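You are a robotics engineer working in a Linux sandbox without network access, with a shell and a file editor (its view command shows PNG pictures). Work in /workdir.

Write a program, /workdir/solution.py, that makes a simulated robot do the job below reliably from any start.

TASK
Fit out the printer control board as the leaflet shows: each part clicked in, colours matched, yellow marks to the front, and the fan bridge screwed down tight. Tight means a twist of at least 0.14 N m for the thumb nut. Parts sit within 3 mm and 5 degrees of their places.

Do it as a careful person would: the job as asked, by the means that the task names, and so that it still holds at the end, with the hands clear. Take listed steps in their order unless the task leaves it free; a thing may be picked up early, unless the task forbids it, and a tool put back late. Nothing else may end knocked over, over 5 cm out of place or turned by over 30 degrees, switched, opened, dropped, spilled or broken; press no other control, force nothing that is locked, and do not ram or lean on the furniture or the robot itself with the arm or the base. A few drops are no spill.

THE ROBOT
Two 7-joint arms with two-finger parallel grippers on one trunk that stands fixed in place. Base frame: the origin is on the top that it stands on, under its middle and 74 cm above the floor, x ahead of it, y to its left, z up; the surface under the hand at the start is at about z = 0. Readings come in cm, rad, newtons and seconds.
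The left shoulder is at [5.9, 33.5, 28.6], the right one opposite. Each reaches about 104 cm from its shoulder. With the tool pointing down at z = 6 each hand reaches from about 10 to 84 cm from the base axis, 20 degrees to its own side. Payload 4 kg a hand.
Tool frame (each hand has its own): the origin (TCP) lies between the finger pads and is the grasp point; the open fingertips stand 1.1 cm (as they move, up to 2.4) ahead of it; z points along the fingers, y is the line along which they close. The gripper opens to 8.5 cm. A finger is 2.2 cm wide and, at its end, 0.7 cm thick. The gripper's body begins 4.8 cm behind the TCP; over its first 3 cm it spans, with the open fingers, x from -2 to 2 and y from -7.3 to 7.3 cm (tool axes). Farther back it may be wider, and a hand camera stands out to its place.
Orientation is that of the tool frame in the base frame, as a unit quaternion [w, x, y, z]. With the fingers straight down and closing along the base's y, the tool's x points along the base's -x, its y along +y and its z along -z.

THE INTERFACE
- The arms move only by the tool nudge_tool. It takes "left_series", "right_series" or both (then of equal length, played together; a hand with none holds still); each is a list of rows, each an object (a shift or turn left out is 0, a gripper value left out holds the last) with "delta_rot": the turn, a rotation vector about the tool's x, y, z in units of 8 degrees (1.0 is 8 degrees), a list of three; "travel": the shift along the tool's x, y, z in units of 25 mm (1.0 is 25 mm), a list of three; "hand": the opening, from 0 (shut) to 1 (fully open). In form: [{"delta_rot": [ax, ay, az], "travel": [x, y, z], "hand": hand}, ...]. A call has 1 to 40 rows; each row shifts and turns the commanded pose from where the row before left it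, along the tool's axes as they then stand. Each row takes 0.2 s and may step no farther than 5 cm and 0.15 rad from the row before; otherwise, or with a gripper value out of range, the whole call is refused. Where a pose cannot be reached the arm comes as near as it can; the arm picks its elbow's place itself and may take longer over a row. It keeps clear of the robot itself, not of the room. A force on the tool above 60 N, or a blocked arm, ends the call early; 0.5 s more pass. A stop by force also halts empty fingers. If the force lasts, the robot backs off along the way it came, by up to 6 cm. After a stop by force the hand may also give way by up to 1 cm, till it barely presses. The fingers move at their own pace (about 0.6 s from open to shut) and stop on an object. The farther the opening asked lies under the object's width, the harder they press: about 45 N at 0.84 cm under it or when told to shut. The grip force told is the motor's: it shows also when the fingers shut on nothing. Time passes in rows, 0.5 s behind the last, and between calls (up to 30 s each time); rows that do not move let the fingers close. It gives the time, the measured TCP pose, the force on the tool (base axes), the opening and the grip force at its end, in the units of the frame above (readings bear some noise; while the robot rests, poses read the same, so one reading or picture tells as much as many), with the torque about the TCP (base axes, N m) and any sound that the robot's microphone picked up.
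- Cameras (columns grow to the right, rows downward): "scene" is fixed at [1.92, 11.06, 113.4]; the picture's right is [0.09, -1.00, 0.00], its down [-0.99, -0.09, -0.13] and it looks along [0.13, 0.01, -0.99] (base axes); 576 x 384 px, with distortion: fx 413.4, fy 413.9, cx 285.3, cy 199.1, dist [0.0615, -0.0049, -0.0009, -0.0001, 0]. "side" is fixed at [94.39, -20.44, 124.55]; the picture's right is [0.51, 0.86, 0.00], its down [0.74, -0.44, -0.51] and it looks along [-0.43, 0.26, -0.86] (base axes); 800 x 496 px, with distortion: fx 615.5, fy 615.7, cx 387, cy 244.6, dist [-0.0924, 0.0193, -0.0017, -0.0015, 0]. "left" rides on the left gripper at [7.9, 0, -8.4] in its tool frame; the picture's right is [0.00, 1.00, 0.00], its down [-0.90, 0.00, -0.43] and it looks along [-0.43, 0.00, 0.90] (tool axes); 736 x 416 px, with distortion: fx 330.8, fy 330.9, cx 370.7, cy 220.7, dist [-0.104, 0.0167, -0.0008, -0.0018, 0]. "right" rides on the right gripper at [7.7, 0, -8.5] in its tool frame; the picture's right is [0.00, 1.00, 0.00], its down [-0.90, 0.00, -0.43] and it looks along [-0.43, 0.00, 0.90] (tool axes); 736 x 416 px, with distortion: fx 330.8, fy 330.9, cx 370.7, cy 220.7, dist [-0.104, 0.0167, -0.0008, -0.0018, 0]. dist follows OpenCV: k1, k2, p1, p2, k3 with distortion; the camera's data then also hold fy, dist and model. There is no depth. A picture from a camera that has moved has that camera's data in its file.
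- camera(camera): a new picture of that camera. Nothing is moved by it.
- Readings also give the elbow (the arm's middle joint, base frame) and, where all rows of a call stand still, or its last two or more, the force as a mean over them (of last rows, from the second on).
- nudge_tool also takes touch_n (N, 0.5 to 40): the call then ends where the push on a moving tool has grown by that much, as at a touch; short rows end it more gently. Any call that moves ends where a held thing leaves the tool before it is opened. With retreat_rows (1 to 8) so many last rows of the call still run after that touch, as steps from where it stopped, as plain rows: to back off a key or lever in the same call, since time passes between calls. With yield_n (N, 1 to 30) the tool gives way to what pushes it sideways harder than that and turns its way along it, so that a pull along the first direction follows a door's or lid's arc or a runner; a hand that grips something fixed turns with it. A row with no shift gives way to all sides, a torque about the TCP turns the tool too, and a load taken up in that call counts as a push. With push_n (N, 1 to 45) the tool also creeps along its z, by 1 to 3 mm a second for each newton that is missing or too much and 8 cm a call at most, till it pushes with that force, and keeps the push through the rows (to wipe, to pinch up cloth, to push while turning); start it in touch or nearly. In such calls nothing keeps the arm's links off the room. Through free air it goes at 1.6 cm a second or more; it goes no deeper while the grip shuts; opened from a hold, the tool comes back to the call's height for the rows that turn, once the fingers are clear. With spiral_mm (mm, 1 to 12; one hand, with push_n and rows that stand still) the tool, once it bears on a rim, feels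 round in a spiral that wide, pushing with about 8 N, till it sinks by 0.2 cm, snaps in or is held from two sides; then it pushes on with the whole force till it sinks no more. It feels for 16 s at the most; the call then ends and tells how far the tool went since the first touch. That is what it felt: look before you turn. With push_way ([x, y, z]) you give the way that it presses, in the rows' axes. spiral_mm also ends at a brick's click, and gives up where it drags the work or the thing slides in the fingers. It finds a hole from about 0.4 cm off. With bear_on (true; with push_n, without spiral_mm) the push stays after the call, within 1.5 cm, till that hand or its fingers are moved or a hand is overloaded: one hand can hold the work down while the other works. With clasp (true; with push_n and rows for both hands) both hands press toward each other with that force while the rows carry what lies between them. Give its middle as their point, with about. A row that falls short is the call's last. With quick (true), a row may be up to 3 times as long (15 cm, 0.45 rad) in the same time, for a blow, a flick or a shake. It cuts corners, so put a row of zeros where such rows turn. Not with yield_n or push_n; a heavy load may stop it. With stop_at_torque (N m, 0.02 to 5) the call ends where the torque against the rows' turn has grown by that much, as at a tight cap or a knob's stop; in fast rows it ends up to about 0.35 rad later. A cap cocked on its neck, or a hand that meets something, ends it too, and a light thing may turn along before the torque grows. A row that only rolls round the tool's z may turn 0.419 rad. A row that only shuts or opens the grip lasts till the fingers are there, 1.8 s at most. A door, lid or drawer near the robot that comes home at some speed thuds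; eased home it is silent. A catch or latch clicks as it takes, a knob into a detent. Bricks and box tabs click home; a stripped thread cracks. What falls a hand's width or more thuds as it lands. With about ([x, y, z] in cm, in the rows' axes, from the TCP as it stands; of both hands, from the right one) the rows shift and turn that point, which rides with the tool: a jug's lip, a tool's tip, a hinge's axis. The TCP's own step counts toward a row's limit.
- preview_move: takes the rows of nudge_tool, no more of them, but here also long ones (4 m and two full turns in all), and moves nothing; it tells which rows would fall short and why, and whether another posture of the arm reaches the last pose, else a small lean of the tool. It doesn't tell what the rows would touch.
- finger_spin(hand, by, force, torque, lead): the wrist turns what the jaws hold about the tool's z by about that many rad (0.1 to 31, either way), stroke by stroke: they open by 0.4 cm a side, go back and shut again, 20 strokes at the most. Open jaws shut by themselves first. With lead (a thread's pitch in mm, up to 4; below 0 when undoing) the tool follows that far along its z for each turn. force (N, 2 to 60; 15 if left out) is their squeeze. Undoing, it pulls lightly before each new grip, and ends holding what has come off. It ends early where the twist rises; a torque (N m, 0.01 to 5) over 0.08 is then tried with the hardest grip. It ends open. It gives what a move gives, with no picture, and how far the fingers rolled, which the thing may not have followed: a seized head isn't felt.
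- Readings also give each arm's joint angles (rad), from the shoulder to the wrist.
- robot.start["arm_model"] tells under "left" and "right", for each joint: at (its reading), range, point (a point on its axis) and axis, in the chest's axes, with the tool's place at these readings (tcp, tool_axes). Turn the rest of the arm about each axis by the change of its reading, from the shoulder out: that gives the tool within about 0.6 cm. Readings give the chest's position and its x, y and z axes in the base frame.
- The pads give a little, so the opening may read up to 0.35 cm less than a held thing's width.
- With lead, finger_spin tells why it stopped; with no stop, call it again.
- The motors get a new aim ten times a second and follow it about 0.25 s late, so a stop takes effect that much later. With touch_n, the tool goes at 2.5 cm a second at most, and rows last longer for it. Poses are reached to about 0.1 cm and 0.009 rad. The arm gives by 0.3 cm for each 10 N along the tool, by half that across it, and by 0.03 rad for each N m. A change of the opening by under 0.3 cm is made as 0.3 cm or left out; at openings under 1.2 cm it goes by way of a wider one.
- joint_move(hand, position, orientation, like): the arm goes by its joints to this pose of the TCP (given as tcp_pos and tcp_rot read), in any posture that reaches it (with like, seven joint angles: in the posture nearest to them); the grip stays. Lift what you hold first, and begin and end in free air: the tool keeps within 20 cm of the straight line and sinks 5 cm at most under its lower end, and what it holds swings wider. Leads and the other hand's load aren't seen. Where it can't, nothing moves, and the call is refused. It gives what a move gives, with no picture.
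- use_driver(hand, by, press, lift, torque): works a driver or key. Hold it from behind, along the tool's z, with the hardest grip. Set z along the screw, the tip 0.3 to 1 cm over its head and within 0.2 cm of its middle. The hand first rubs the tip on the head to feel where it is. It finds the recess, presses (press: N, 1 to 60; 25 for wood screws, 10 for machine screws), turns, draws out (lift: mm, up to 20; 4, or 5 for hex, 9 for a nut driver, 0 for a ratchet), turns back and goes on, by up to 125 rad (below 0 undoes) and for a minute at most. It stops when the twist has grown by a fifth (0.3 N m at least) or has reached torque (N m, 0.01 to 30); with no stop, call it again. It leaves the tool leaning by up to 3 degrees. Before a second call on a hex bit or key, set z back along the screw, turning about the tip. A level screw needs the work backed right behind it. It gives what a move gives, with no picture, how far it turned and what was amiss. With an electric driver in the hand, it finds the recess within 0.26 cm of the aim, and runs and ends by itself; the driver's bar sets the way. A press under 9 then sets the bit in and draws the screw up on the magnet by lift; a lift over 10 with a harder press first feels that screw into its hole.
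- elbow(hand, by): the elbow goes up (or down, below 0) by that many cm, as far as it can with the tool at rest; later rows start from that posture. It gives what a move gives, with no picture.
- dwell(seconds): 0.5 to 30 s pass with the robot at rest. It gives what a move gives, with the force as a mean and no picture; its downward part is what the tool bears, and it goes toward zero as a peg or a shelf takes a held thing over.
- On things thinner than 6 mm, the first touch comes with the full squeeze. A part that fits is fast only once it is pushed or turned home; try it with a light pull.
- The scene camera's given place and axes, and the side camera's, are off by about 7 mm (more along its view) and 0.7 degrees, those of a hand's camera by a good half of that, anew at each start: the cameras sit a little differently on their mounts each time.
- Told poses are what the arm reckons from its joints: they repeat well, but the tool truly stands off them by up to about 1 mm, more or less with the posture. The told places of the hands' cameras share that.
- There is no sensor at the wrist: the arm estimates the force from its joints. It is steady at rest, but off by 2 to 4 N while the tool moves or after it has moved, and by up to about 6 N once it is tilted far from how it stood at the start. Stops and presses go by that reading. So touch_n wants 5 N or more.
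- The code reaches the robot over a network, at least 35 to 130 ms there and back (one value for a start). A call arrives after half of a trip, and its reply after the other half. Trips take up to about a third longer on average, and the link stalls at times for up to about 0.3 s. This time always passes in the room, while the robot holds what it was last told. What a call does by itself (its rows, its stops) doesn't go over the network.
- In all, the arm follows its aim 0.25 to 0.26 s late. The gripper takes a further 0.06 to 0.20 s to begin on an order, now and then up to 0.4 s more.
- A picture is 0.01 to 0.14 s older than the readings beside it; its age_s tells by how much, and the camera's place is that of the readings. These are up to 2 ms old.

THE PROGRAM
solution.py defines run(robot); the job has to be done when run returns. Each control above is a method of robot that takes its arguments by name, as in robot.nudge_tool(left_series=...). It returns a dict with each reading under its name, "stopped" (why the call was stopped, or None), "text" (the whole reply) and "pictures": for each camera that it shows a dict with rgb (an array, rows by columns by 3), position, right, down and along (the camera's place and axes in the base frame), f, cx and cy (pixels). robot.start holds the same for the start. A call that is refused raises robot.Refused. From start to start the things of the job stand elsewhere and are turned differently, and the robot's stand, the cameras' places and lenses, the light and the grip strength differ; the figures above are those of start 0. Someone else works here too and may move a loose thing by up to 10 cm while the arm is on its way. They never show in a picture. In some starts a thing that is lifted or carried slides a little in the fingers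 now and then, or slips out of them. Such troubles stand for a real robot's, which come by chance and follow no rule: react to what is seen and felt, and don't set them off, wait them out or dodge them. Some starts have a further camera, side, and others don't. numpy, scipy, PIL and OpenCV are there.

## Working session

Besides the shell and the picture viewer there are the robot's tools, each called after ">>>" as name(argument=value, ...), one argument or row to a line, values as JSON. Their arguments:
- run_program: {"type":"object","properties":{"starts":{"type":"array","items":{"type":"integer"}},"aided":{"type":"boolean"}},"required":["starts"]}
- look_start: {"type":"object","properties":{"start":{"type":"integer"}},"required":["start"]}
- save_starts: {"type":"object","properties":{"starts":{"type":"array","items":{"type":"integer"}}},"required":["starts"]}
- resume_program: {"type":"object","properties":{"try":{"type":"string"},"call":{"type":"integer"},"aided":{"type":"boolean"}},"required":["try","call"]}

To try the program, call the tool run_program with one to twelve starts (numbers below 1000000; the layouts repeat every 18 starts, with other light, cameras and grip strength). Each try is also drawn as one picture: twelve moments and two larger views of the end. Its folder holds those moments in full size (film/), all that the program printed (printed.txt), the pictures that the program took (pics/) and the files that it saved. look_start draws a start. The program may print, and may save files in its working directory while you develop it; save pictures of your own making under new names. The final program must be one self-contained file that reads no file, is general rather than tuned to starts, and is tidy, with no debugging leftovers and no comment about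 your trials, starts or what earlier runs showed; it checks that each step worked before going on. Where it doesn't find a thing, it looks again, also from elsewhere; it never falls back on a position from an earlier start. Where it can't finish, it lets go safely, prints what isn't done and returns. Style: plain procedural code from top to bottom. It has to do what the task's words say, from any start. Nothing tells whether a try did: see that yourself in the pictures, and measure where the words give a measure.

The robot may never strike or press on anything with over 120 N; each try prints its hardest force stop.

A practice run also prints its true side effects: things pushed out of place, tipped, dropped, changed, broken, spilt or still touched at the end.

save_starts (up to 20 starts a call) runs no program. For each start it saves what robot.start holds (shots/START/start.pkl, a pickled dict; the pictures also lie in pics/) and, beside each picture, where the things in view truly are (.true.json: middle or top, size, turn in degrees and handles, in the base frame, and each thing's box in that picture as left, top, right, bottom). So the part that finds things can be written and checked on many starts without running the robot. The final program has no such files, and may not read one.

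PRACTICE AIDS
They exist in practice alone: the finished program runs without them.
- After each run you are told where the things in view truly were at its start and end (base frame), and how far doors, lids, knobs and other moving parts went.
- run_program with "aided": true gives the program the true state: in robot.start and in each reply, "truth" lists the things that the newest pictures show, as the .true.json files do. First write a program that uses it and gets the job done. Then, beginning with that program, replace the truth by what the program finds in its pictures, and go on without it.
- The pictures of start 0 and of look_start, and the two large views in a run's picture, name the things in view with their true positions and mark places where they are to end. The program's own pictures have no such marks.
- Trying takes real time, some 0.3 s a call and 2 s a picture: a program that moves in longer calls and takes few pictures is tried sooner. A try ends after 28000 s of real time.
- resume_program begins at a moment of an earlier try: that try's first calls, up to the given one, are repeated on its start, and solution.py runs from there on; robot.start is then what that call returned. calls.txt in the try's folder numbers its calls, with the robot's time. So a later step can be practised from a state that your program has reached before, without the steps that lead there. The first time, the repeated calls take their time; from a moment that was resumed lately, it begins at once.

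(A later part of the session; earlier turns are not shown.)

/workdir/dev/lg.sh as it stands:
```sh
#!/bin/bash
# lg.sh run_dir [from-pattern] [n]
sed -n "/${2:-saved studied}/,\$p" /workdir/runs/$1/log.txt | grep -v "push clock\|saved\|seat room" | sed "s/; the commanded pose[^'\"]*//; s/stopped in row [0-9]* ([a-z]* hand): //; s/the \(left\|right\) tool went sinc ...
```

```bash
cd /workdir/dev; W=170 ./lg.sh 014_start94 "==== white" 34 | grep -v "spare"; grep -h "==== orange\|==== right spacer" -A6 ../runs/014_start94/log.txt | cut -c1-150;  sed -n '1,/saved studied/p' ../runs/014_start94/log.txt | grep "candidate\|holder" | cut -c1-130 | grep "orange\|spacer\|holder"
```

```text
[ 421] ==== white stepper driver
[ 423] no route right True [ 0.48 -5.03]
[ 425] looked right 2 [15.74 17.92 0.71] tilt 103.09 colours 1.58 edges 0.65
[ 425] pick plan right value 4.01 hold 0.55 bite 1.39 direct 0.00 pass 2.36 w 2.04 3.14 lean 13.00 jaw [0. 1. 0.] way [-1. 0. 0.] 8
[ 430] before grip [-0.01 0.01 -0. ] 1.93 0.44
[ 437] grip right 2.03 for 2.04
[ 440] in hand [-0.03 -0. -0. ] [ 0.03 -0.1 -0.02] colours 1.68 edges 0.49 [2.71 2.27]
[ 440] hand-over plan 3 [0.92 0.92 0.91] [1.2 1.2 0.92] [4.35 3.75 3.73] 75 [35. 40. 12.] tip z [0. 0.25 0.77] jaw [ 0. -1. 0.]
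[ 446] reply {'stopped': 'the held thing left the tool'}
[ 446] SLIPPED Slipped()
[ 446] search white stepper driver [30.35 30.62 0. ]
[ 452] candidate white stepper driver 1.93 [35.96 39.29 0.71] 
[ 461] looked left 2 [35.99 39.19 0.99] tilt 97.51 colours 0.87 edges 0.77
[ 461] pick plan left value 4.58 hold 0.76 bite 1.63 direct 0.00 pass 2.35 w 1.52 2.62 lean 0.00 jaw [-1. 0. -0.] way [0. 0.99 0.13] 4
[ 466] before grip [-0.01 0.02 -0. ] 0.31 0.77
[ 471] looked left 2 [35.95 39.22 0.99] tilt 97.51 colours 0.74 edges 0.70
[ 471] search white stepper driver [35.99 39.19 0.99]
[ 514] candidate white stepper driver 1.88 [30.32 6.28 0.79] 
[ 528] looked left 2 [30.46 6.45 1.24] tilt 4.80 colours 0.93 edges 0.17
[ 528] search white stepper driver [30.32 6.28 0.79]
[ 534] candidate white stepper driver 1.73 [36.14 9.89 2.25] 
[ 547] looked left 2 [35.96 11.91 1.72] tilt 15.73 colours 1.16 edges 0.24
[ 547] pick plan left value 7.06 hold 0.80 bite 0.55 direct 4.99 pass 0.00 w 0.92 2.02 lean 15.73 jaw [-1. -0. 0.] way [ 0. 0. -1.] 8
[ 556] before grip [-0.12 -0.07 0. ] -0.36 0.11
[ 562] looked left 2 [35.04 12.75 0.65] tilt 82.49 colours -0.03 edges 0.00
[ 562] search white stepper driver [35.96 11.91 1.72]
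[ 567] candidate white stepper driver 1.82 [24.88 9.49 1.96] 
[ 577] looked left 2 [24.11 9.06 0.72] tilt 8.40 colours 0.05 edges 0.34
[ 577] GAVE UP white stepper driver
[ 577] ==== relay
[ 583] looked left 2 [40.71 25.58 0.79] tilt 90.00 colours 2.89 edges 0.84
[ 583] pick plan left value 4.54 hold 0.74 bite 1.45 direct 0.00 pass 2.36 w 1.99 3.09 lean 0.00 jaw [0. 1. 0.] way [-1. 0. -0.] 8
[1264|1888] ==== orange terminal block
[1264|1888]    search orange terminal block None
[1359|2045]    search orange terminal block None
[1453|2176]    search orange terminal block None
[1545|2302]    candidate white stepper driver 2.14 [30.2  31.32  1.16] 
[1545|2302]    candidate white stepper driver 1.58 [29.86  6.46  1.22] spare
[1545|2302]    search orange terminal block None
--
[1876|2710] ==== right spacer
[1876|2710]    search right spacer None
[1972|2819]    search right spacer None
[2055|2921]    search right spacer None
[2137|3033]    search right spacer None
[2219|3142] GAVE UP right spacer
[2228|3149] END ['white stepper driver', 'processor module', 'orange terminal block', 'right spacer', 'fan bridge', 'left thumb nut', 'right thumb nut
[  76| 149] holder 0.93 [55.76 26.39  0.  ]
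[  76| 310]    candidate left spacer 6.93 [ 41.13 -22.97   1.71] 
```

```bash
cd /workdir/dev; wc -l src/*.py; ls; cat build.py; cat ed.py
```

```text
    12 src/00_head.py
    31 src/05_dbg.py
   124 src/10_geometry.py
    26 src/19_table.py
    49 src/20_paints.py
    45 src/21_models.py
    52 src/22_parts.py
    55 src/30_camera.py
   130 src/31_edges.py
    98 src/32_regions.py
   137 src/33_find.py
   122 src/34_locate.py
   111 src/35_scene.py
   174 src/40_arm.py
   258 src/41_moves.py
    40 src/42_cell.py
   161 src/50_look.py
   235 src/60_grips.py
   196 src/70_handle.py
   193 src/80_fit.py
    25 src/90_run.py
  2274 total
boot.pkl
boot.py
boot0.pkl
build.py
cal.pkl
cal1.py
cal2.py
cal_all.py
cam0.py
cands.pkl
colours.pkl
colours.py
ed.py
endtruth.py
errs.py
errs2.py
fitboard.py
fitboard2.py
fitdims.py
fitfinger.py
fitfinger2.py
fitfurn.py
fits.py
furn.pkl
inh.py
inh2.py
inh3.py
kin_test.py
lg.sh
lib.py
mkfits.py
mont.py
nut1.py
nut2.py
plan1.py
scene1.py
scene2.py
sfm.py
show.py
show11.py
slides.py
src
summ.py
t_collect.py
t_full.py
t_motion.py
t_nut.py
t_part.py
t_probe.py
t_settle.py
t_study.py
t_util.py
tones.py
truth.pkl
import glob,sys,re
def source(debug=True,upto='99'):
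    out=[]
    for f in sorted(glob.glob('/workdir/dev/src/*.py')):
        n=f.split('/')[-1]
        if n[:2]>upto: continue
        if 'dbg' in n and not debug: continue
        for l in open(f):
            if '#DBG' in l and not debug: continue
            out.append(l)
    return ''.join(out)
WRAP='''
_run = run
def run(robot):
    try: _run(robot)
    except Exception:
        import traceback; log(traceback.format_exc()); print('CRASH', traceback.format_exc().splitlines()[-1][:150])
    log('cpu', time.process_time())
'''
if __name__=='__main__':
    a=sys.argv[1:]
    s=source('final' not in a)
    for x in a:
        if x.endswith('.py'): s+='\n'+open(x).read()
    if 'final' not in a: s+=WRAP
    open('/workdir/solution.py','w').write(s)
    compile(s,'solution.py','exec'); print(len(s.splitlines()),'lines')
def sub(f,a,b,n=1):
    f='/workdir/dev/src/'+f; s=open(f).read(); assert s.count(a)>=1,(f,a); open(f,'w').write(s.replace(a,b) if n==0 else s.replace(a,b,n))
def between(f,start,end,new):
    f='/workdir/dev/src/'+f; s=open(f).read(); i=s.index(start); j=s.index(end,i+1) if end else len(s); open(f,'w').write(s[:i]+new+s[j:])
```

```bash
cd /workdir/dev; cat src/00_head.py src/05_dbg.py src/10_geometry.py src/19_table.py src/22_parts.py
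```

```text
"""Fit out the printer control board with two arms and their hand cameras.

Lengths are in cm, angles in rad, and poses are 4 x 4 matrices in the base frame unless their
name says otherwise. A part's own z points up and its yellow mark to -y once it is fitted.
"""
import itertools
from types import SimpleNamespace as Record

import cv2
import numpy as np
from scipy.spatial import ConvexHull
from scipy.spatial.transform import Rotation
import pickle, time, os
T0 = time.time(); LOG = []; CLOCK = [0.0]
def log(*a):
    s = ' '.join(np.array2string(x, precision=2, suppress_small=True, max_line_width=200) if isinstance(x, np.ndarray) else ('%.2f' % x if isinstance(x, (float, np.floating)) else str(x)) for x in a)
    with open('log.txt', 'a') as f: f.write('[%4.0f|%4.0f] %s\n' % (CLOCK[0], time.time() - T0, s))
def log_reply(cell, reply):
    if 'clock' in reply: CLOCK[0] = reply['clock']
    extra = {k: v for k, v in reply.items() if not any(k.endswith(e) for e in ('_tcp_pos', '_tcp_rot', '_contact_force', '_wrist_torque', '_finger_gap', '_gripper_force', 'joint angles', '_elbow')) and k not in ('text', 'clock', 'chest position', 'chest axes', 'truth', 'pictures', 'arm_model') and 'joints allow' not in k and 'mean force' not in k and not k.startswith('stopped in') and v}
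    if extra: log('   reply', extra)
    if reply.get('truth'): cell.truth = reply['truth']
def dump(name, obj):
    with open('dump.pkl', 'ab') as f: pickle.dump((name, CLOCK[0], obj), f)
def packview(v):
    d = dict(vars(v)); d['mount'] = v.mount.copy()
    d['hiders'] = [(dict(vars(t), cache={}), f) for t, f in v.hiders]; d.pop('cache', None)
    return d
def save_cell(cell, name):
    def plain(o, memo={}):
        return o
    robot = cell.robot; cell.robot = None
    seeds = [(h.__dict__.pop('seeds', None), h.__dict__.pop('seed_tools', None)) for h in cell.hands]
    with open(name + '.pkl', 'wb') as f: pickle.dump(cell, f)
    cell.robot = robot
    for h, (a, b) in zip(cell.hands, seeds):
        if a is not None: h.seeds, h.seed_tools = a, b
    log('saved', name, 'calls', CALLS[0])
def load_cell(robot, path):
    cell = pickle.load(open(path, 'rb')); cell.robot = robot
    if robot is not None: note_readings(cell, robot.start)
    return cell
CALLS = [0]


# ---------------------------------------------------------------- geometry

X, Y, Z = np.eye(3)
DEG = np.pi / 180
DOWN = np.diag([-1.0, 1.0, -1.0])


def unit(v):
    return v / np.maximum(np.linalg.norm(v, axis=-1, keepdims=True), 1e-12)


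def turn(vector):
    """Rotation matrices for one rotation vector or many."""
    vector = np.array(vector, float)
    return Rotation.from_rotvec(vector.reshape(-1, 3)).as_matrix().reshape(vector.shape + (3,))


def turn_vector(rot):
    return Rotation.from_matrix(rot.reshape(-1, 3, 3)).as_rotvec().reshape(rot.shape[:-1])


def angle_between(a, b):
    return np.arccos(np.clip(((a * b).sum((-1, -2)) - 1) / 2, -1, 1))


def pose(rot=np.eye(3), at=(0, 0, 0)):
    rot, at = np.asarray(rot), np.asarray(at)
    result = np.zeros(np.broadcast_shapes(rot.shape[:-2], at.shape[:-1]) + (4, 4))
    result[..., :3, :3], result[..., :3, 3], result[..., 3, 3] = rot, at, 1
    return result


def shift(x=0.0, y=0.0, z=0.0):
    return pose(at=(x, y, z))


def twist(six):
    return pose(turn(six[..., 3:6]), six[..., :3])


def inverse(frame):
    rot = np.swapaxes(frame[..., :3, :3], -1, -2)
    return pose(rot, -(rot @ frame[..., :3, 3:])[..., 0])


def carry(frame, points):
    """Points given in a frame, in the axes that the frame stands in."""
    if frame.ndim == 2:
        return points @ frame[:3, :3].T + frame[:3, 3]
    return points @ np.swapaxes(frame[..., :3, :3], -1, -2) + frame[..., None, :3, 3]


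def sphere_points(count):
    k = np.arange(count) + 0.5
    z = 1 - 2 * k / count
    return np.stack([np.sqrt(1 - z * z) * np.cos(2.39996 * k), np.sqrt(1 - z * z) * np.sin(2.39996 * k), z], 1)


def box(paint, x, y, low, high, width, depth):
    return paint, (x, y, (low + high) / 2), (width / 2, depth / 2, (high - low) / 2), False


def rod(paint, x, y, low, high, diameter):
    return paint, (x, y, (low + high) / 2), (diameter / 2, diameter / 2, (high - low) / 2), True


def shape(solids):
    """A rigid thing made of upright boxes and rods, each in one paint."""
    paint, middle, half, is_round = zip(*solids)
    return Record(paint=np.array([PAINT_NAMES.index(p) for p in paint]), middle=np.array(middle, float),
                  half=np.array(half, float), round=np.array(is_round), cache={})


def is_ring(thing):
    return thing.round.all()


def is_reversible(thing):
    """Whether a thing is the same upside down."""
    return is_ring(thing) and np.ptp(thing.middle[:, 2]) < 0.01


def bounds(thing):
    return (thing.middle - thing.half).min(0), (thing.middle + thing.half).max(0)


def cast(thing, origin, rays):
    """How far each ray goes till it meets the thing, and the solid that it meets (-1 for none)."""
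    start = (origin[..., None, :] - thing.middle).astype(np.float32)
    way = np.where(np.abs(rays) < 1e-7, 1e-7, rays)[:, None, :].astype(np.float32)
    half = thing.half.astype(np.float32)
    centre = [-start[..., k] / way[..., k] for k in range(3)]
    spread = [half[:, k] / np.abs(way[..., k]) for k in range(3)]
    near = np.maximum(centre[0] - spread[0], centre[1] - spread[1])
    far = np.minimum(centre[0] + spread[0], centre[1] + spread[1])
    if thing.round.any():
        ox, oy, dx, dy = start[..., thing.round, 0], start[..., thing.round, 1], way[..., 0], way[..., 1]
        flat = dx * dx + dy * dy
        chord = (flat * half[thing.round, 0] ** 2 - (ox * dy - oy * dx) ** 2) / flat ** 2
        chord = np.sign(chord) * np.sqrt(np.abs(chord))
        near[:, thing.round] = -(ox * dx + oy * dy) / flat - chord
        far[:, thing.round] = -(ox * dx + oy * dy) / flat + chord
    near, far = np.maximum(near, centre[2] - spread[2]), np.minimum(far, centre[2] + spread[2])
    near = np.where((near <= far) & (far > 0), near, np.inf)
    reach = near.min(1)
    return reach, np.where(np.isfinite(reach), near.argmin(1), -1)


def distance_to(thing, points):
    """Signed distance from points in the thing's frame to its surface."""
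    offset = np.abs(points[:, None, :].astype(np.float32) - thing.middle.astype(np.float32))
    x, y, z = (offset[..., k] - thing.half[:, k].astype(np.float32) for k in range(3))
    if thing.round.any():
        x[:, thing.round] = np.hypot(offset[:, thing.round, 0], offset[:, thing.round, 1]) - thing.half[thing.round, 0]
        y[:, thing.round] = -9
    outside = np.sqrt(np.maximum(x, 0) ** 2 + np.maximum(y, 0) ** 2 + np.maximum(z, 0) ** 2)
    return (outside + np.minimum(np.maximum(np.maximum(x, y), z), 0)).min(1)


def cell_middles(half, step):
    count = max(1, int(round(2 * half / step)))
    return (np.arange(count) + 0.5) / count * 2 - 1


# ---------------------------------------------------------------- what things look like

# Each paint in four tones from shade to glare: red, green, blue and its two spreads in hue (per cent).
PAINTS = {
    "wood": ((98, 74, 45, 3, 6), (130, 101, 65, 3, 5), (174, 140, 95, 3, 3), (197, 168, 120, 3, 3)),
    "black": ((2, 1, 1, 16, 6), (12, 10, 8, 16, 16), (31, 27, 25, 10, 15), (72, 66, 61, 9, 21)),
    "white": ((94, 89, 80, 5, 5), (140, 137, 128, 5, 5), (208, 211, 207, 5, 5), (230, 238, 239, 5, 5)),
    "metal": ((75, 72, 68, 7, 10), (113, 113, 112, 5, 5), (186, 186, 184, 5, 5), (247, 262, 277, 5, 5)),
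    "grey": ((49, 47, 44, 5, 5), (62, 62, 60, 5, 5), (83, 84, 85, 5, 5), (119, 119, 119, 5, 5)),
    "board": ((4, 41, 11, 15, 7), (10, 58, 22, 17, 7), (32, 77, 41, 14, 7), (164, 188, 174, 6, 5)),
    "yellow": ((76, 49, 8, 8, 31), (117, 86, 24, 5, 26), (222, 198, 70, 5, 11), (248, 224, 92, 5, 6)),
    "brass": ((73, 40, 3, 9, 28), (104, 71, 15, 9, 22), (177, 135, 43, 5, 10), (261, 242, 112, 5, 11)),
    "red": ((41, 3, 2, 21, 11), (83, 16, 12, 34, 16), (145, 41, 39, 19, 7), (202, 104, 101, 15, 7)),
    "blue": ((5, 8, 30, 18, 19), (18, 28, 63, 31, 27), (45, 68, 131, 15, 12), (92, 111, 172, 6, 7)),
    "purple": ((14, 4, 16, 13, 20), (37, 17, 47, 11, 29), (77, 49, 110, 8, 17), (117, 93, 140, 5, 9)),
    "green": ((9, 32, 4, 36, 18), (21, 63, 22, 33, 9), (49, 119, 56, 11, 6), (71, 142, 78, 7, 5)),
    "orange": ((80, 23, 3, 9, 15), (116, 43, 9, 6, 13), (169, 80, 33, 5, 15), (215, 124, 67, 5, 6)),
    "teal": ((27, 82, 81, 23, 5), (34, 99, 99, 18, 5), (50, 120, 118, 10, 5), (68, 138, 136, 7, 5)),
    "navy": ((11, 11, 17, 9, 14), (19, 20, 28, 5, 15), (38, 37, 45, 6, 12), (79, 78, 85, 5, 20)),
    "pale": ((72, 49, 21, 3, 6), (111, 87, 54, 3, 6), (185, 159, 111, 3, 3), (211, 189, 139, 3, 3)),
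    "paper": ((71, 68, 56, 8, 6), (112, 105, 92, 6, 5), (175, 164, 148, 5, 5), (194, 189, 178, 5, 5)),
    "hole": ((6, 0, 0, 19, 5), (17, 3, 1, 33, 11), (41, 9, 1, 37, 25), (63, 55, 51, 17, 20)),
    "pins": ((29, 13, 2, 15, 17), (56, 36, 13, 6, 25), (118, 88, 42, 5, 18), (218, 190, 107, 5, 9)),
}


def driver_shape(paint):
    solids = [box(paint, 0, 0, 0.25, 0.41, 1.52, 2.04), box(paint, 0, 0.25, 0.41, 1.7, 0.92, 1.2),
              box("yellow", 0, -0.84, 0.41, 0.43, 1.0, 0.3)]
    for x in (-0.635, 0.635):
        solids += [box("black", x, 0, 0, 0.25, 0.25, 2.04), box("pins", x, 0, -0.6, 0, 0.07, 1.85)]
    return shape(solids)


def relay_shape():
    return shape([box("black", 0, 0, 0, 1.6, 1.58, 1.99), box("yellow", 0, -0.78, 1.6, 1.62, 1.4, 0.3),
                  box("vague", 0, 0.15, 1.6, 1.61, 1.3, 1.0)] +
                 [box("metal", x, 0, -0.63, 0, 0.06, 1.0) for x in (-0.505, 0.505)])


def processor_shape():
    solids = [box("navy", 0, 0, 0.25, 0.41, 1.8, 4.4), box("yellow", 0, -2.0, 0.41, 0.43, 1.2, 0.3)]
    for y, top, width, depth in ((0.6, 0.68, 1.18, 1.53), (1.92, 0.68, 0.7, 0.65)):
        solids += [box("navy", 0, y, 0.41, top - 0.01, width, depth), box("metal", 0, y, top - 0.01, top, width, depth)]
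    for x in (-0.762, 0.762):
        solids += [box("black", x, 0, 0, 0.25, 0.25, 3.81), box("pins", x, 0, -0.6, 0, 0.07, 3.63),
                   box("vague", x, 0, 0.41, 0.45, 0.16, 3.7)]
    return shape(solids)


def fuse_shape(paint):
    return shape([box(paint, 0, 0, 0, 1.12, 1.85, 0.38), box(paint, 0, 0, 1.12, 1.3, 1.91, 0.51)] +
                 [box("metal", x, 0, -0.64, 0, 0.5, 0.07) for x in (-0.46, 0.46)])


def terminal_shape(paint, width):
    return shape([box(paint, 0, 0, 0, 1.39, width, 1.4), box(paint, 0, 0, -0.81, 0, width - 0.18, 0.6),
                  box("yellow", 0, -0.52, 1.39, 1.41, width - 0.2, 0.27),
                  box("vague", 0, 0.1, 1.39, 1.4, width - 0.25, 0.35)])


def spacer_shape():
    return shape([rod("orange", 0, 0, 0, 3.4, 1.3), rod("hole", 0, 0, -0.003, 3.403, 0.65)])


def nut_shape():
    return shape([rod("brass", 0, 0, 0.4, 1.3, 2.15), rod("brass", 0, 0, 0, 0.4, 1.16),
                  rod("hole", 0, 0, -0.003, 1.303, 0.63)])


def bridge_shape():
    solids = [box("teal", 0, 0, 0, 0.4, 20.6, 4.4)]
    for side in (-1, 1):
        solids += [box("black", side * 3.8, 0, 0.4, 1.4, 4, 4), rod("white", side * 3.8, 0, 1.4, 1.41, 1.3),
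                   rod("hole", side * 9.2, 0, -0.003, 0.403, 0.74)]
    return shape(solids)
```

```bash
cd /workdir/dev; cat src/20_paints.py src/21_models.py src/30_camera.py src/31_edges.py src/32_regions.py
```

```text
PAINT_NAMES = list(PAINTS) + ["vague", "open"]
WOOD, BLACK, PALE, PINS, VAGUE, OPEN = map(PAINT_NAMES.index, ("wood", "black", "pale", "pins", "vague", "open"))
PAINT_COLOURS = np.array([tones[2][:3] for tones in PAINTS.values()] + [(128, 128, 128)] * 2) / 255
LEVELS = 56


def hue_and_light(colours):
    red, green, blue = np.moveaxis(np.log(colours + 0.06), -1, 0)
    return np.stack([red - green, blue - green, (red + green + blue) / 3], -1).astype(np.float32)


def paint_table():
    """The likelihood of every colour under each paint."""
    levels = 1.5 * ((np.arange(LEVELS) + 0.5) / LEVELS) ** 2
    colours = hue_and_light(np.stack(np.meshgrid(levels, levels, levels, indexing="ij"), -1)).T.copy()
    table = []
    for tones in np.array(list(PAINTS.values())):
        stops = np.c_[hue_and_light(tones[:, :3] / 255), tones[:, 3:] / 100]
        stops = np.c_[stops, np.full(4, 0.06 + 0.05 * np.ptp(stops[:, 2]))].astype(np.float32)
        total = 0
        for tone in np.concatenate([np.linspace(a, b, 4) for a, b in zip(stops, stops[1:])]):
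            near = 1 / (1 + sum(((colours[k] - tone[k]) / tone[3 + k]) ** 2 for k in range(3)) / 5)
            total = total + (near * near) ** 2 / tone[3:].prod() / 12
        table.append(total.T)
    return np.stack(table + [np.mean(table, 0) + 1] * 2, -1).astype(np.float32)


PAINT_TABLE = paint_table()


def paint_odds(colours):
    index = (np.sqrt(np.clip(colours / 1.5, 0, 0.999)) * LEVELS).astype(int)
    return PAINT_TABLE[index[..., 0], index[..., 1], index[..., 2]]


def finger_tip(gap):
    """How far the fingertips stand ahead of the TCP."""
    return np.sqrt(5.75 ** 2 - (gap / 2 - 0.55) ** 2) - 3.32


def finger_shape(gap):
    tip, face = finger_tip(gap), gap / 2
    solids = [box("vague", 0, 0, -9, -4.8, 5, 9)]
    for side in (-1, 1):
        solids += [box("black", 0, side * (face + 0.06), tip - 3.75, tip, 2.2, 0.12),
                   box("grey", 0, side * (face + 0.41), tip - 3.75, tip, 2.2, 0.58),
                   box("vague", 0, side * (face + 1.0), tip - 4, tip - 0.6, 1.5, 0.6),
                   box("vague", 0, side * (face + 1.7), tip - 8, tip - 3.6, 3.6, 4.2)]
    return shape(solids)


BOARD_HEIGHT = 1.6
SOCKET_TOP = 0.82
STUD_TOP = 4.75
DRIVER_PLACES = {"purple": -5.7, "red": -1.9, "blue": 1.9, "white": 5.7}


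def board_shape():
    solids = [box("board", 0, 0, -0.16, 0, 21, 13), box("vague", 0, 0, -0.95, -0.16, 20, 12),
              box("grey", 0, 0, -BOARD_HEIGHT, -0.95, 23, 14.6), box("vague", 0, 0, -BOARD_HEIGHT, -0.952, 27.4, 2.4),
              box("yellow", -1.4, -5.95, 0, 0.004, 4.6, 0.8),
              box("vague", 3.4, -4.8, 0, 1.0, 2.3, 1.06), box("vague", 7.8, -4.8, 0, 1.002, 1.52, 0.8),
              box("orange", 7.8, -4.8, 0, 1.0, 1.78, 1.06)]
    for colour, x in DRIVER_PLACES.items():
        solids += [box("black", x + side * 0.64, 3.8, 0, SOCKET_TOP, 0.48, 2.27) for side in (-1, 1)]
        solids += [box("white" if colour == "white" else "vague", x, 1.9, 0, 0.004, 2.0, 1.1),
                   rod("black", x, 5.8, 0, 0.71, 0.55), rod("white", x, 5.8, 0.71, 0.72, 0.55)]
    for side in (-1, 1):
        solids += [box("black", -1.4 + side * 0.762, -2.2, 0, SOCKET_TOP, 0.49, 4.03),
                   box("black", 3.0 + side * 0.505, -0.8, 0, SOCKET_TOP, 0.56, 1.48),
                   box("black", -7.2, -2.6 + side * 1.8, 0, SOCKET_TOP, 2.0, 0.65),
                   box("vague", -9.2, -2.6 + side * 1.8, 0, 0.004, 2.0, 1.1),
                   rod("vague", side * 9.2, 3.8, 0, STUD_TOP, 0.5), rod("vague", side * 12.7, 0, -0.95, -0.65, 0.95)]
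    solids += [box("black", x, y, 0, 0.1, width, depth) for x, y, width, depth in (
        (-4.4, 0.2, 0.6, 0.5), (-4.4, -2.2, 0.8, 1.4), (6.2, 0.4, 1.0, 0.4), (7.8, -1.2, 1.2, 1.2))]
    return shape(solids)


def holder_shape():
    solids = [box("white", 0, 0, 0, 0.58, 19, 10)] + [rod("white", x, 2.6, 0.58, 1.8, 0.5) for x in (-7.15, -2.38)]
    for x, width, depth, height in ((-7.15, 2.2, 0.82, 1.25), (-2.38, 2.2, 0.82, 1.25),
                                    (2.4, 2.58, 1.36, 1.46), (7.12, 2.0, 1.36, 1.46)):
        solids += [box("white", x, -2.6, 0.58, height, width, depth),
                   box("grey", x, -2.6, 0.58, height + 0.003, width - 0.42, depth - 0.42)]
    return shape(solids)


BOARD, HOLDER = board_shape(), holder_shape()
TABLE = shape([box("wood", 0, 0, -5, 0, 900, 900)])
REST = shape([box("pale", 0, 0, 0, 0.4, 13, 1.1)] + [box("pale", x, 0, 0, 1.38, 1, 5.2) for x in (-7, 7)])
LEAFLET = shape([box("paper", 0, 0.2, 0, 29, 42, 0.4)])
LEAFLET_FOOT = shape([box("paper", 0, 9.65, 0, 0.5, 42, 19.3)] +
                     [box("paper", 0, 10.5 + 0.3 * z, z, z + 4, 34, 15 - 0.6 * z) for z in (0, 4, 8, 12)])
LEAFLET_LEAN = pose(turn(-29.4 * DEG * X), (0, 0, 0.6))


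# ---------------------------------------------------------------- pictures

def make_view(picture, mount):
    """A picture with its camera's data. mount is the shared correction of that camera's place."""
    axes = np.stack([picture[k] for k in ("right", "down", "along")], 1)
    told = pose(Rotation.from_matrix(axes).as_matrix(), np.array(picture["position"], float))
    return Record(image=np.ascontiguousarray(picture["rgb"]), told=told, mount=mount, hiders=[],
                  focal=np.array([picture["f"], picture.get("fy", picture["f"])], float),
                  centre=np.array([picture["cx"], picture["cy"]], float),
                  lens=np.array(picture.get("dist", np.zeros(5)), float))


def table_gain(image, usual, tolerance):
    """Factors that bring the wood in a picture to its true colour; the usual ones if it shows too little wood."""
    tint = np.log((image[::3, ::3].reshape(-1, 3) + 0.5) * usual / PAINT_COLOURS[WOOD])
    wood = tint[(np.abs(tint - tint[:, 1:2]).max(1) < tolerance) & (tint[:, 1] > -0.7)]
    if len(wood) < 0.06 * len(tint):
        return usual.astype(np.float32)
    return (usual / np.exp(np.median(wood - wood[:, 1:2], 0) + np.percentile(wood[:, 1], 60))).astype(np.float32)


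def camera_pose(view):
    return view.told @ twist(view.mount)


def project(view, points, camera=None):
    """Pixels and depths of base-frame points."""
    camera = camera_pose(view) if camera is None else camera
    seen = (points - camera[:3, 3]) @ camera[:3, :3]
    depth = seen[..., 2]
    x, y = (np.clip(seen[..., k] / np.maximum(depth, 1e-3), -1.8, 1.8) for k in (0, 1))
    k1, k2, p1, p2, k3 = view.lens
    r2 = x * x + y * y
    gain = 1 + r2 * (k1 + r2 * (k2 + r2 * k3))
    bent = np.stack([x * gain + 2 * p1 * x * y + p2 * (r2 + 2 * x * x),
                     y * gain + 2 * p2 * x * y + p1 * (r2 + 2 * y * y)], -1)
    return bent * view.focal + view.centre, depth


def pixel_rays(view, pixels):
    matrix = np.array([[view.focal[0], 0, view.centre[0]], [0, view.focal[1], view.centre[1]], [0, 0, 1]])
    flat = cv2.undistortPoints(np.asarray(pixels, float).reshape(-1, 1, 2), matrix, view.lens)[:, 0]
    return unit(np.c_[flat, np.ones(len(flat))]) @ camera_pose(view)[:3, :3].T


def in_picture(view, pixel, depth, margin):
    size = np.array(view.image.shape[1::-1]) - 1
    return (depth > 1) & (pixel >= margin).all(-1) & (pixel <= size - margin).all(-1)


def sample(image, pixel):
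    return cv2.remap(image, pixel.astype(np.float32), None, cv2.INTER_LINEAR,
                     borderMode=cv2.BORDER_REPLICATE).astype(np.float32)


def edge_points(thing, eye, step):
    """Points on the outlines of the thing's solids as seen from an eye: solid, place in it, direction."""
    solids, places, directions = [], [], []
    for k, half in enumerate(thing.half):
        if thing.round[k]:
            angle = np.pi * cell_middles(np.pi * half[0], min(step, half[0]))
            ring = np.stack([np.cos(angle), np.sin(angle), 0 * angle], 1)
            lines = [(ring + side * Z, np.cross(Z, ring)) for side in (-1, 1)]
            across = unit(np.cross(Z, eye - thing.middle[k] + 1e-6 * X))
            lines += [(side * across + cell_middles(half[2], step)[:, None] * Z, Z) for side in (-1, 1)]
        else:
            lines = [(cell_middles(half[i], step)[:, None] * a + s * b + t * c, a)
                     for i, (a, b, c) in enumerate(((X, Y, Z), (Y, Z, X), (Z, X, Y))) if half[i] > 0.1
                     for s in (-1, 1) for t in (-1, 1)]
        for place, direction in lines:
            solids.append(np.full(len(place), k))
            places.append(place)
            directions.append(np.broadcast_to(direction, place.shape))
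    return np.concatenate(solids), np.concatenate(places), np.concatenate(directions)


def paint_along(thing, frame, eye, rays, hiders):
    """Range and paint that each ray meets first; hiders are (thing, pose) pairs, and OPEN is none."""
    reach, paint = np.full(len(rays), np.inf), np.full(len(rays), OPEN)
    own = np.zeros(len(rays), bool)
    for k, (other, other_frame) in enumerate([(thing, frame)] + list(hiders)):
        low, high = bounds(other)
        middle, radius = carry(other_frame, (low + high) / 2) - eye, np.linalg.norm(high - low) / 2
        near = np.flatnonzero(middle @ middle - np.maximum(rays @ middle, 0) ** 2 < radius ** 2)
        if len(near):
            far, solid = cast(other, carry(inverse(other_frame), eye), rays[near] @ other_frame[:3, :3])
            hit = far < reach[near]
            reach[near[hit]], paint[near[hit]], own[near[hit]] = far[hit], other.paint[solid[hit]], k == 0
    return reach, paint, own


def match_edges(view, thing, frame, search, step, hiders):
    """Pair points on the thing's colour edges with the nearest fitting edge in the picture."""
    camera = camera_pose(view)
    eye = camera[:3, 3]
    solid, place, direction = edge_points(thing, carry(inverse(frame), eye), step)
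    local = thing.middle[solid] + thing.half[solid] * place
    points = carry(frame, local)
    pixel, depth = project(view, points, camera)
    keep = in_picture(view, pixel, depth, search + 3)
    keep[keep] = paint_along(thing, frame, eye, unit(points[keep] - eye), hiders)[0] > \
        np.linalg.norm(points[keep] - eye, axis=1) - 0.04
    solid, place, local, points, pixel, depth = (a[keep] for a in (solid, place, local, points, pixel, depth))
    direction = direction[keep] @ frame[:3, :3].T
    sideways = unit(np.cross(points - eye, direction)) * depth[:, None] / view.focal[0]
    sides = [paint_along(thing, frame, eye, unit(points + by * sideways - eye), hiders)
             for by in (-2.0, -0.7, 0.7, 2.0)]
    before, after = sides[1][1], sides[2][1]
    bend = np.minimum(sides[0][0], 999) + np.minimum(sides[3][0], 999) - 2 * np.linalg.norm(points - eye, axis=1)
    crease = sides[1][2] & sides[2][2] & (np.abs(bend) > 2 * depth / view.focal[0])
    keep = ((before != after) | crease) & (sides[0][1] == before) & (sides[3][1] == after)
    keep &= (sides[1][2] | (before == OPEN)) & (sides[2][2] | (after == OPEN)) | \
        (sides[1][2] & (sides[2][0] > sides[1][0])) | (sides[2][2] & (sides[1][0] > sides[2][0]))
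    keep &= ~np.isin(before, (PINS, VAGUE)) & ~np.isin(after, (PINS, VAGUE))
    if not keep.any():
        return None
    solid, place, local, points, pixel, direction, sideways, before, after = (
        a[keep] for a in (solid, place, local, points, pixel, direction, sideways, before, after))
    along = unit(project(view, points + 0.01 * direction, camera)[0] - pixel)
    normal = np.stack([-along[:, 1], along[:, 0]], 1)
    normal *= np.sign(((project(view, points + sideways, camera)[0] - pixel) * normal).sum(1))[:, None]
    offsets = np.arange(-search - 2, search + 2.1, 0.5)
    line = pixel[:, None] + offsets[:, None] * normal[:, None]
    profile = sum(sample(view.image, line + by * along[:, None]) for by in (-1, 0, 1)) * view.gain / 3
    first = np.where((before == OPEN)[:, None], profile[:, :3].mean(1), PAINT_COLOURS[before])
    second = np.where((after == OPEN)[:, None], profile[:, -3:].mean(1), PAINT_COLOURS[after])
    crease = before == after
    profile = profile ** 2 / (profile.max(1, keepdims=True) + profile.min(1, keepdims=True) + 0.01)
    rise = ((profile[:, 4:] - profile[:, :-4]) * unit(second - first * ~crease[:, None])[:, None]).sum(2)
    rise[crease] = np.abs(rise[crease])
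    offsets = offsets[2:-2]
    peaks = (rise[:, 1:-1] >= rise[:, :-2]) & (rise[:, 1:-1] > rise[:, 2:])
    best = (np.where(peaks, rise[:, 1:-1], 0) * np.exp(-0.5 * (offsets[1:-1] / search) ** 2)).argmax(1) + 1
    row = np.arange(len(best))
    left, top, right = rise[row, best - 1], rise[row, best], rise[row, best + 1]
    found = offsets[best] + 0.25 * (left - right) / np.minimum(left - 2 * top + right, -1e-6)
    weight = np.where(peaks[row, best - 1], np.clip((top - 0.02) / 0.12, 0, 1), 0)
    return Record(view=view, solid=solid, place=place, local=local, normal=normal, weight=weight, crease=crease,
                  target=(pixel * normal).sum(1) + np.clip(found, -search - 1, search + 1))


def edge_errors(match, frame, camera):
    return (project(match.view, carry(frame, match.local), camera)[0] * match.normal).sum(1) - match.target


def solve(errors, weight, start, spread, scale, mean=0.0):
    """Robust least squares for pixel errors, with a normal prior of the given spread on each unknown."""
    value = np.array(start, float)
    base = errors(value)
    slope = np.stack([(errors(value + 1e-4 * e) - base) / 1e-4 for e in np.eye(len(value))], 1)
    change = np.zeros(len(value))
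    for soft in (3 * scale, 2 * scale, scale, scale, scale):
        trust = weight / (1 + ((base + slope @ change) / soft) ** 2) ** 2
        change = -np.linalg.solve(slope.T @ (trust[:, None] * slope) + np.diag(1 / np.square(spread)),
                                  slope.T @ (trust * base) + (value - mean) / np.square(spread))
    return value + change


def fit_edges(thing, frame, views, searches, step, spread=(0.5, 0.5, 0.5, 0.2, 0.2, 0.2), axes=None, known=()):
    """Refine a pose till the thing's edges lie on those in the views. Gives it with the last matches.

    The spread tells how far it may shift along and turn about the axes, its own if none are given."""
    hinge = pose(frame[:3, :3] if axes is None else axes, carry(frame, np.mean(bounds(thing), 0)))
    rest, change, matches = inverse(hinge) @ frame, np.zeros(6), []
    for search in searches:
        matches = [m for m in (match_edges(v, thing, frame, search, step, v.hiders + list(known)) for v in views) if m]
        if not matches:
            break
        cameras = [camera_pose(m.view) for m in matches]
        change = solve(lambda six: np.concatenate([edge_errors(m, hinge @ twist(six) @ rest, c)
                                                   for m, c in zip(matches, cameras)]),
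                       np.concatenate([m.weight for m in matches]), change, np.array(spread), 0.3 * search + 0.2)
        frame = hinge @ twist(change) @ rest
    return frame, matches


def edge_agreement(matches, frame):
    """The share of the expected edge points that have a clear edge within a pixel."""
    if not matches:
        return 0.0
    agree = np.concatenate([(m.weight * (np.abs(edge_errors(m, frame, camera_pose(m.view))) < 1))[~m.crease]
                            for m in matches])
    return float(agree.sum() / (len(agree) + 1))


def directions_index(ways):
    """The cell of a 24 x 12 grid on the sphere that each direction falls into."""
    around = (np.arctan2(ways[..., 1], ways[..., 0]) / (2 * np.pi) % 1 * 24).astype(int) % 24
    return around * 12 + (np.arccos(np.clip(ways[..., 2], -1, 1)) / np.pi * 11.999).astype(int)


def surface_of(thing):
    """Points over the thing's surface, their paints, and the area that each shows in each direction."""
    if "surface" in thing.cache:
        return thing.cache["surface"]
    low, high = bounds(thing)
    step = np.sqrt(((high - low) * np.roll(high - low, 1)).sum() / 200)
    points, normals, areas, paints = [], [], [], []
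    for paint, middle, half, is_round in zip(thing.paint, thing.middle, thing.half, thing.round):
        for axis in (2,) if is_round else range(3):
            first, second = np.eye(3)[[axis - 1, axis - 2]] * half
            grid = np.array(list(itertools.product(cell_middles(first.max(), step), cell_middles(second.max(), step))))
            area = 4 * first.max() * second.max() / len(grid)
            grid = grid[np.linalg.norm(grid, axis=1) < (1 if is_round else 2)]
            for normal in np.eye(3)[axis] * [[-1], [1]]:
                points.append(middle + normal * half + grid @ np.array([first, second]))
                normals.append(np.tile(normal, (len(grid), 1)))
                areas.append(np.full(len(grid), area))
        if is_round:
            grid = np.array(list(itertools.product(cell_middles(np.pi * half[0], step), cell_middles(half[2], step))))
            normals.append(np.c_[np.cos(np.pi * grid[:, 0]), np.sin(np.pi * grid[:, 0]), np.zeros(len(grid))])
            points.append(middle + (normals[-1] + grid[:, 1:] * Z) * half)
            areas.append(np.full(len(grid), 4 * np.pi * half[0] * half[2] / len(grid)))
        paints += [paint] * (sum(map(len, points)) - len(paints))
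    points, normals, areas, paints = (*map(np.concatenate, (points, normals, areas)), np.array(paints))
    outer = (distance_to(thing, points + 0.002 * normals) > 0) & (paints != VAGUE) & (areas > 0.1 * step ** 2)
    points, normals, areas, paints = points[outer], normals[outer], areas[outer], paints[outer]
    shown = []
    for around, down in itertools.product((np.arange(24) + 0.5) * np.pi / 12, (np.arange(12) + 0.5) * np.pi / 12):
        way = np.array([np.cos(around) * np.sin(down), np.sin(around) * np.sin(down), np.cos(down)])
        free = cast(thing, points + 0.002 * normals, np.tile(way, (len(points), 1)))[1] < 0
        shown.append(free * areas * np.maximum(normals @ way, 0))
    thing.cache["surface"] = points.astype(np.float32), paints, np.array(shown, np.float32)
    return thing.cache["surface"]


def evidence(view, centre, radius, known):
    """A close-up of the view around a point, telling for each paint how much better than the known
    things it explains each pixel, and how far off those things are."""
    eye = camera_pose(view)[:3, 3]
    distance, way = np.linalg.norm(centre - eye), unit(centre - eye)
    across = unit(np.cross(camera_pose(view)[:3, 1], way))
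    axes = np.stack([across, np.cross(way, across), way], 1)
    span = radius / np.sqrt(max(distance ** 2 - radius ** 2, 0.3 * distance ** 2))
    size = int(np.clip(2 * span * view.focal[0], 24, 110))
    line = span * cell_middles(size / 2, 1)
    rays = unit(np.stack([*np.meshgrid(line, line), np.ones((size, size))], -1)) @ axes.T
    pixel, depth = project(view, eye + distance * rays)
    reach, paint, _ = paint_along(TABLE, pose(), eye, rays.reshape(-1, 3), view.hiders + known)
    reach = np.where(in_picture(view, pixel, depth, 1).ravel(), reach * (rays @ way).ravel(), 0)
    gain = cv2.GaussianBlur(gain_over(view, pixel, paint).reshape(size, size, -1), (0, 0), 0.7).reshape(size * size, -1)
    return Record(camera=inverse(pose(axes, eye)), size=size, focal=size / 2 / span, gain=gain,
                  distance=np.float32(distance), reach=reach.astype(np.float32), weight=min(1.0, 22 / distance) ** 2,
                  share=(reach.reshape(size, size)[size // 3:-size // 3, size // 3:-size // 3] > distance - radius).mean())


def region_score(thing, frames, closeups):
    """For each pose, the evidence over the area that the thing would show, and that area."""
    points, paints, shown = surface_of(thing)
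    total, area = np.zeros(len(frames)), np.zeros(len(frames))
    middle = np.mean(bounds(thing), 0)
    for closeup in closeups:
        seen = (closeup.camera @ frames).astype(np.float32)
        x, y, depth = (seen[:, k, :3] @ points.T + seen[:, k, 3:] for k in range(3))
        column, row = (np.clip(v * closeup.focal / np.maximum(depth, 1) + closeup.size / 2, 0, closeup.size - 1)
                       .astype(np.int32) for v in (x, y))
        index = row * closeup.size + column
        weight = shown[directions_index(unit(inverse(seen)[:, :3, 3] - middle))] * (closeup.reach[index] > depth - 0.3)
        weight *= (closeup.distance / np.maximum(depth, 1)) ** 2
        total += closeup.weight * (weight * closeup.gain[index, paints]).sum(1)
        area += closeup.weight * weight.sum(1)
    return total, area


def climb(score, frames, pivot, spread, keep, rounds=9, tries=14):
    """Improve many poses by ever smaller random shifts and turns (base axes), dropping the weaker ones."""
    random = np.random.default_rng(2)
    values = score(frames)
    counts = np.geomspace(len(frames), min(keep, len(frames)), rounds).round().astype(int)
    for count, scale in zip(counts, np.geomspace(1, 0.15, rounds)):
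        best = np.argsort(-values)[:count]
        frames, values = frames[best], values[best]
        steps = random.normal(size=(count, tries * max(1, 12 // count), 6)) * np.array(spread) * scale
        steps[:, ::2, 3:] *= 0.3
        rots = turn(steps[..., 3:]) @ frames[:, None, :3, :3]
        moved = pose(rots, carry(frames, pivot[None]) + steps[..., :3] - rots @ pivot)
        scores = score(moved.reshape(-1, 4, 4)).reshape(count, -1)
        better = scores.max(1) > values
        frames[better], values[better] = moved[np.arange(count), scores.argmax(1)][better], scores.max(1)[better]
    order = np.argsort(-values)
    return frames[order], values[order]
```

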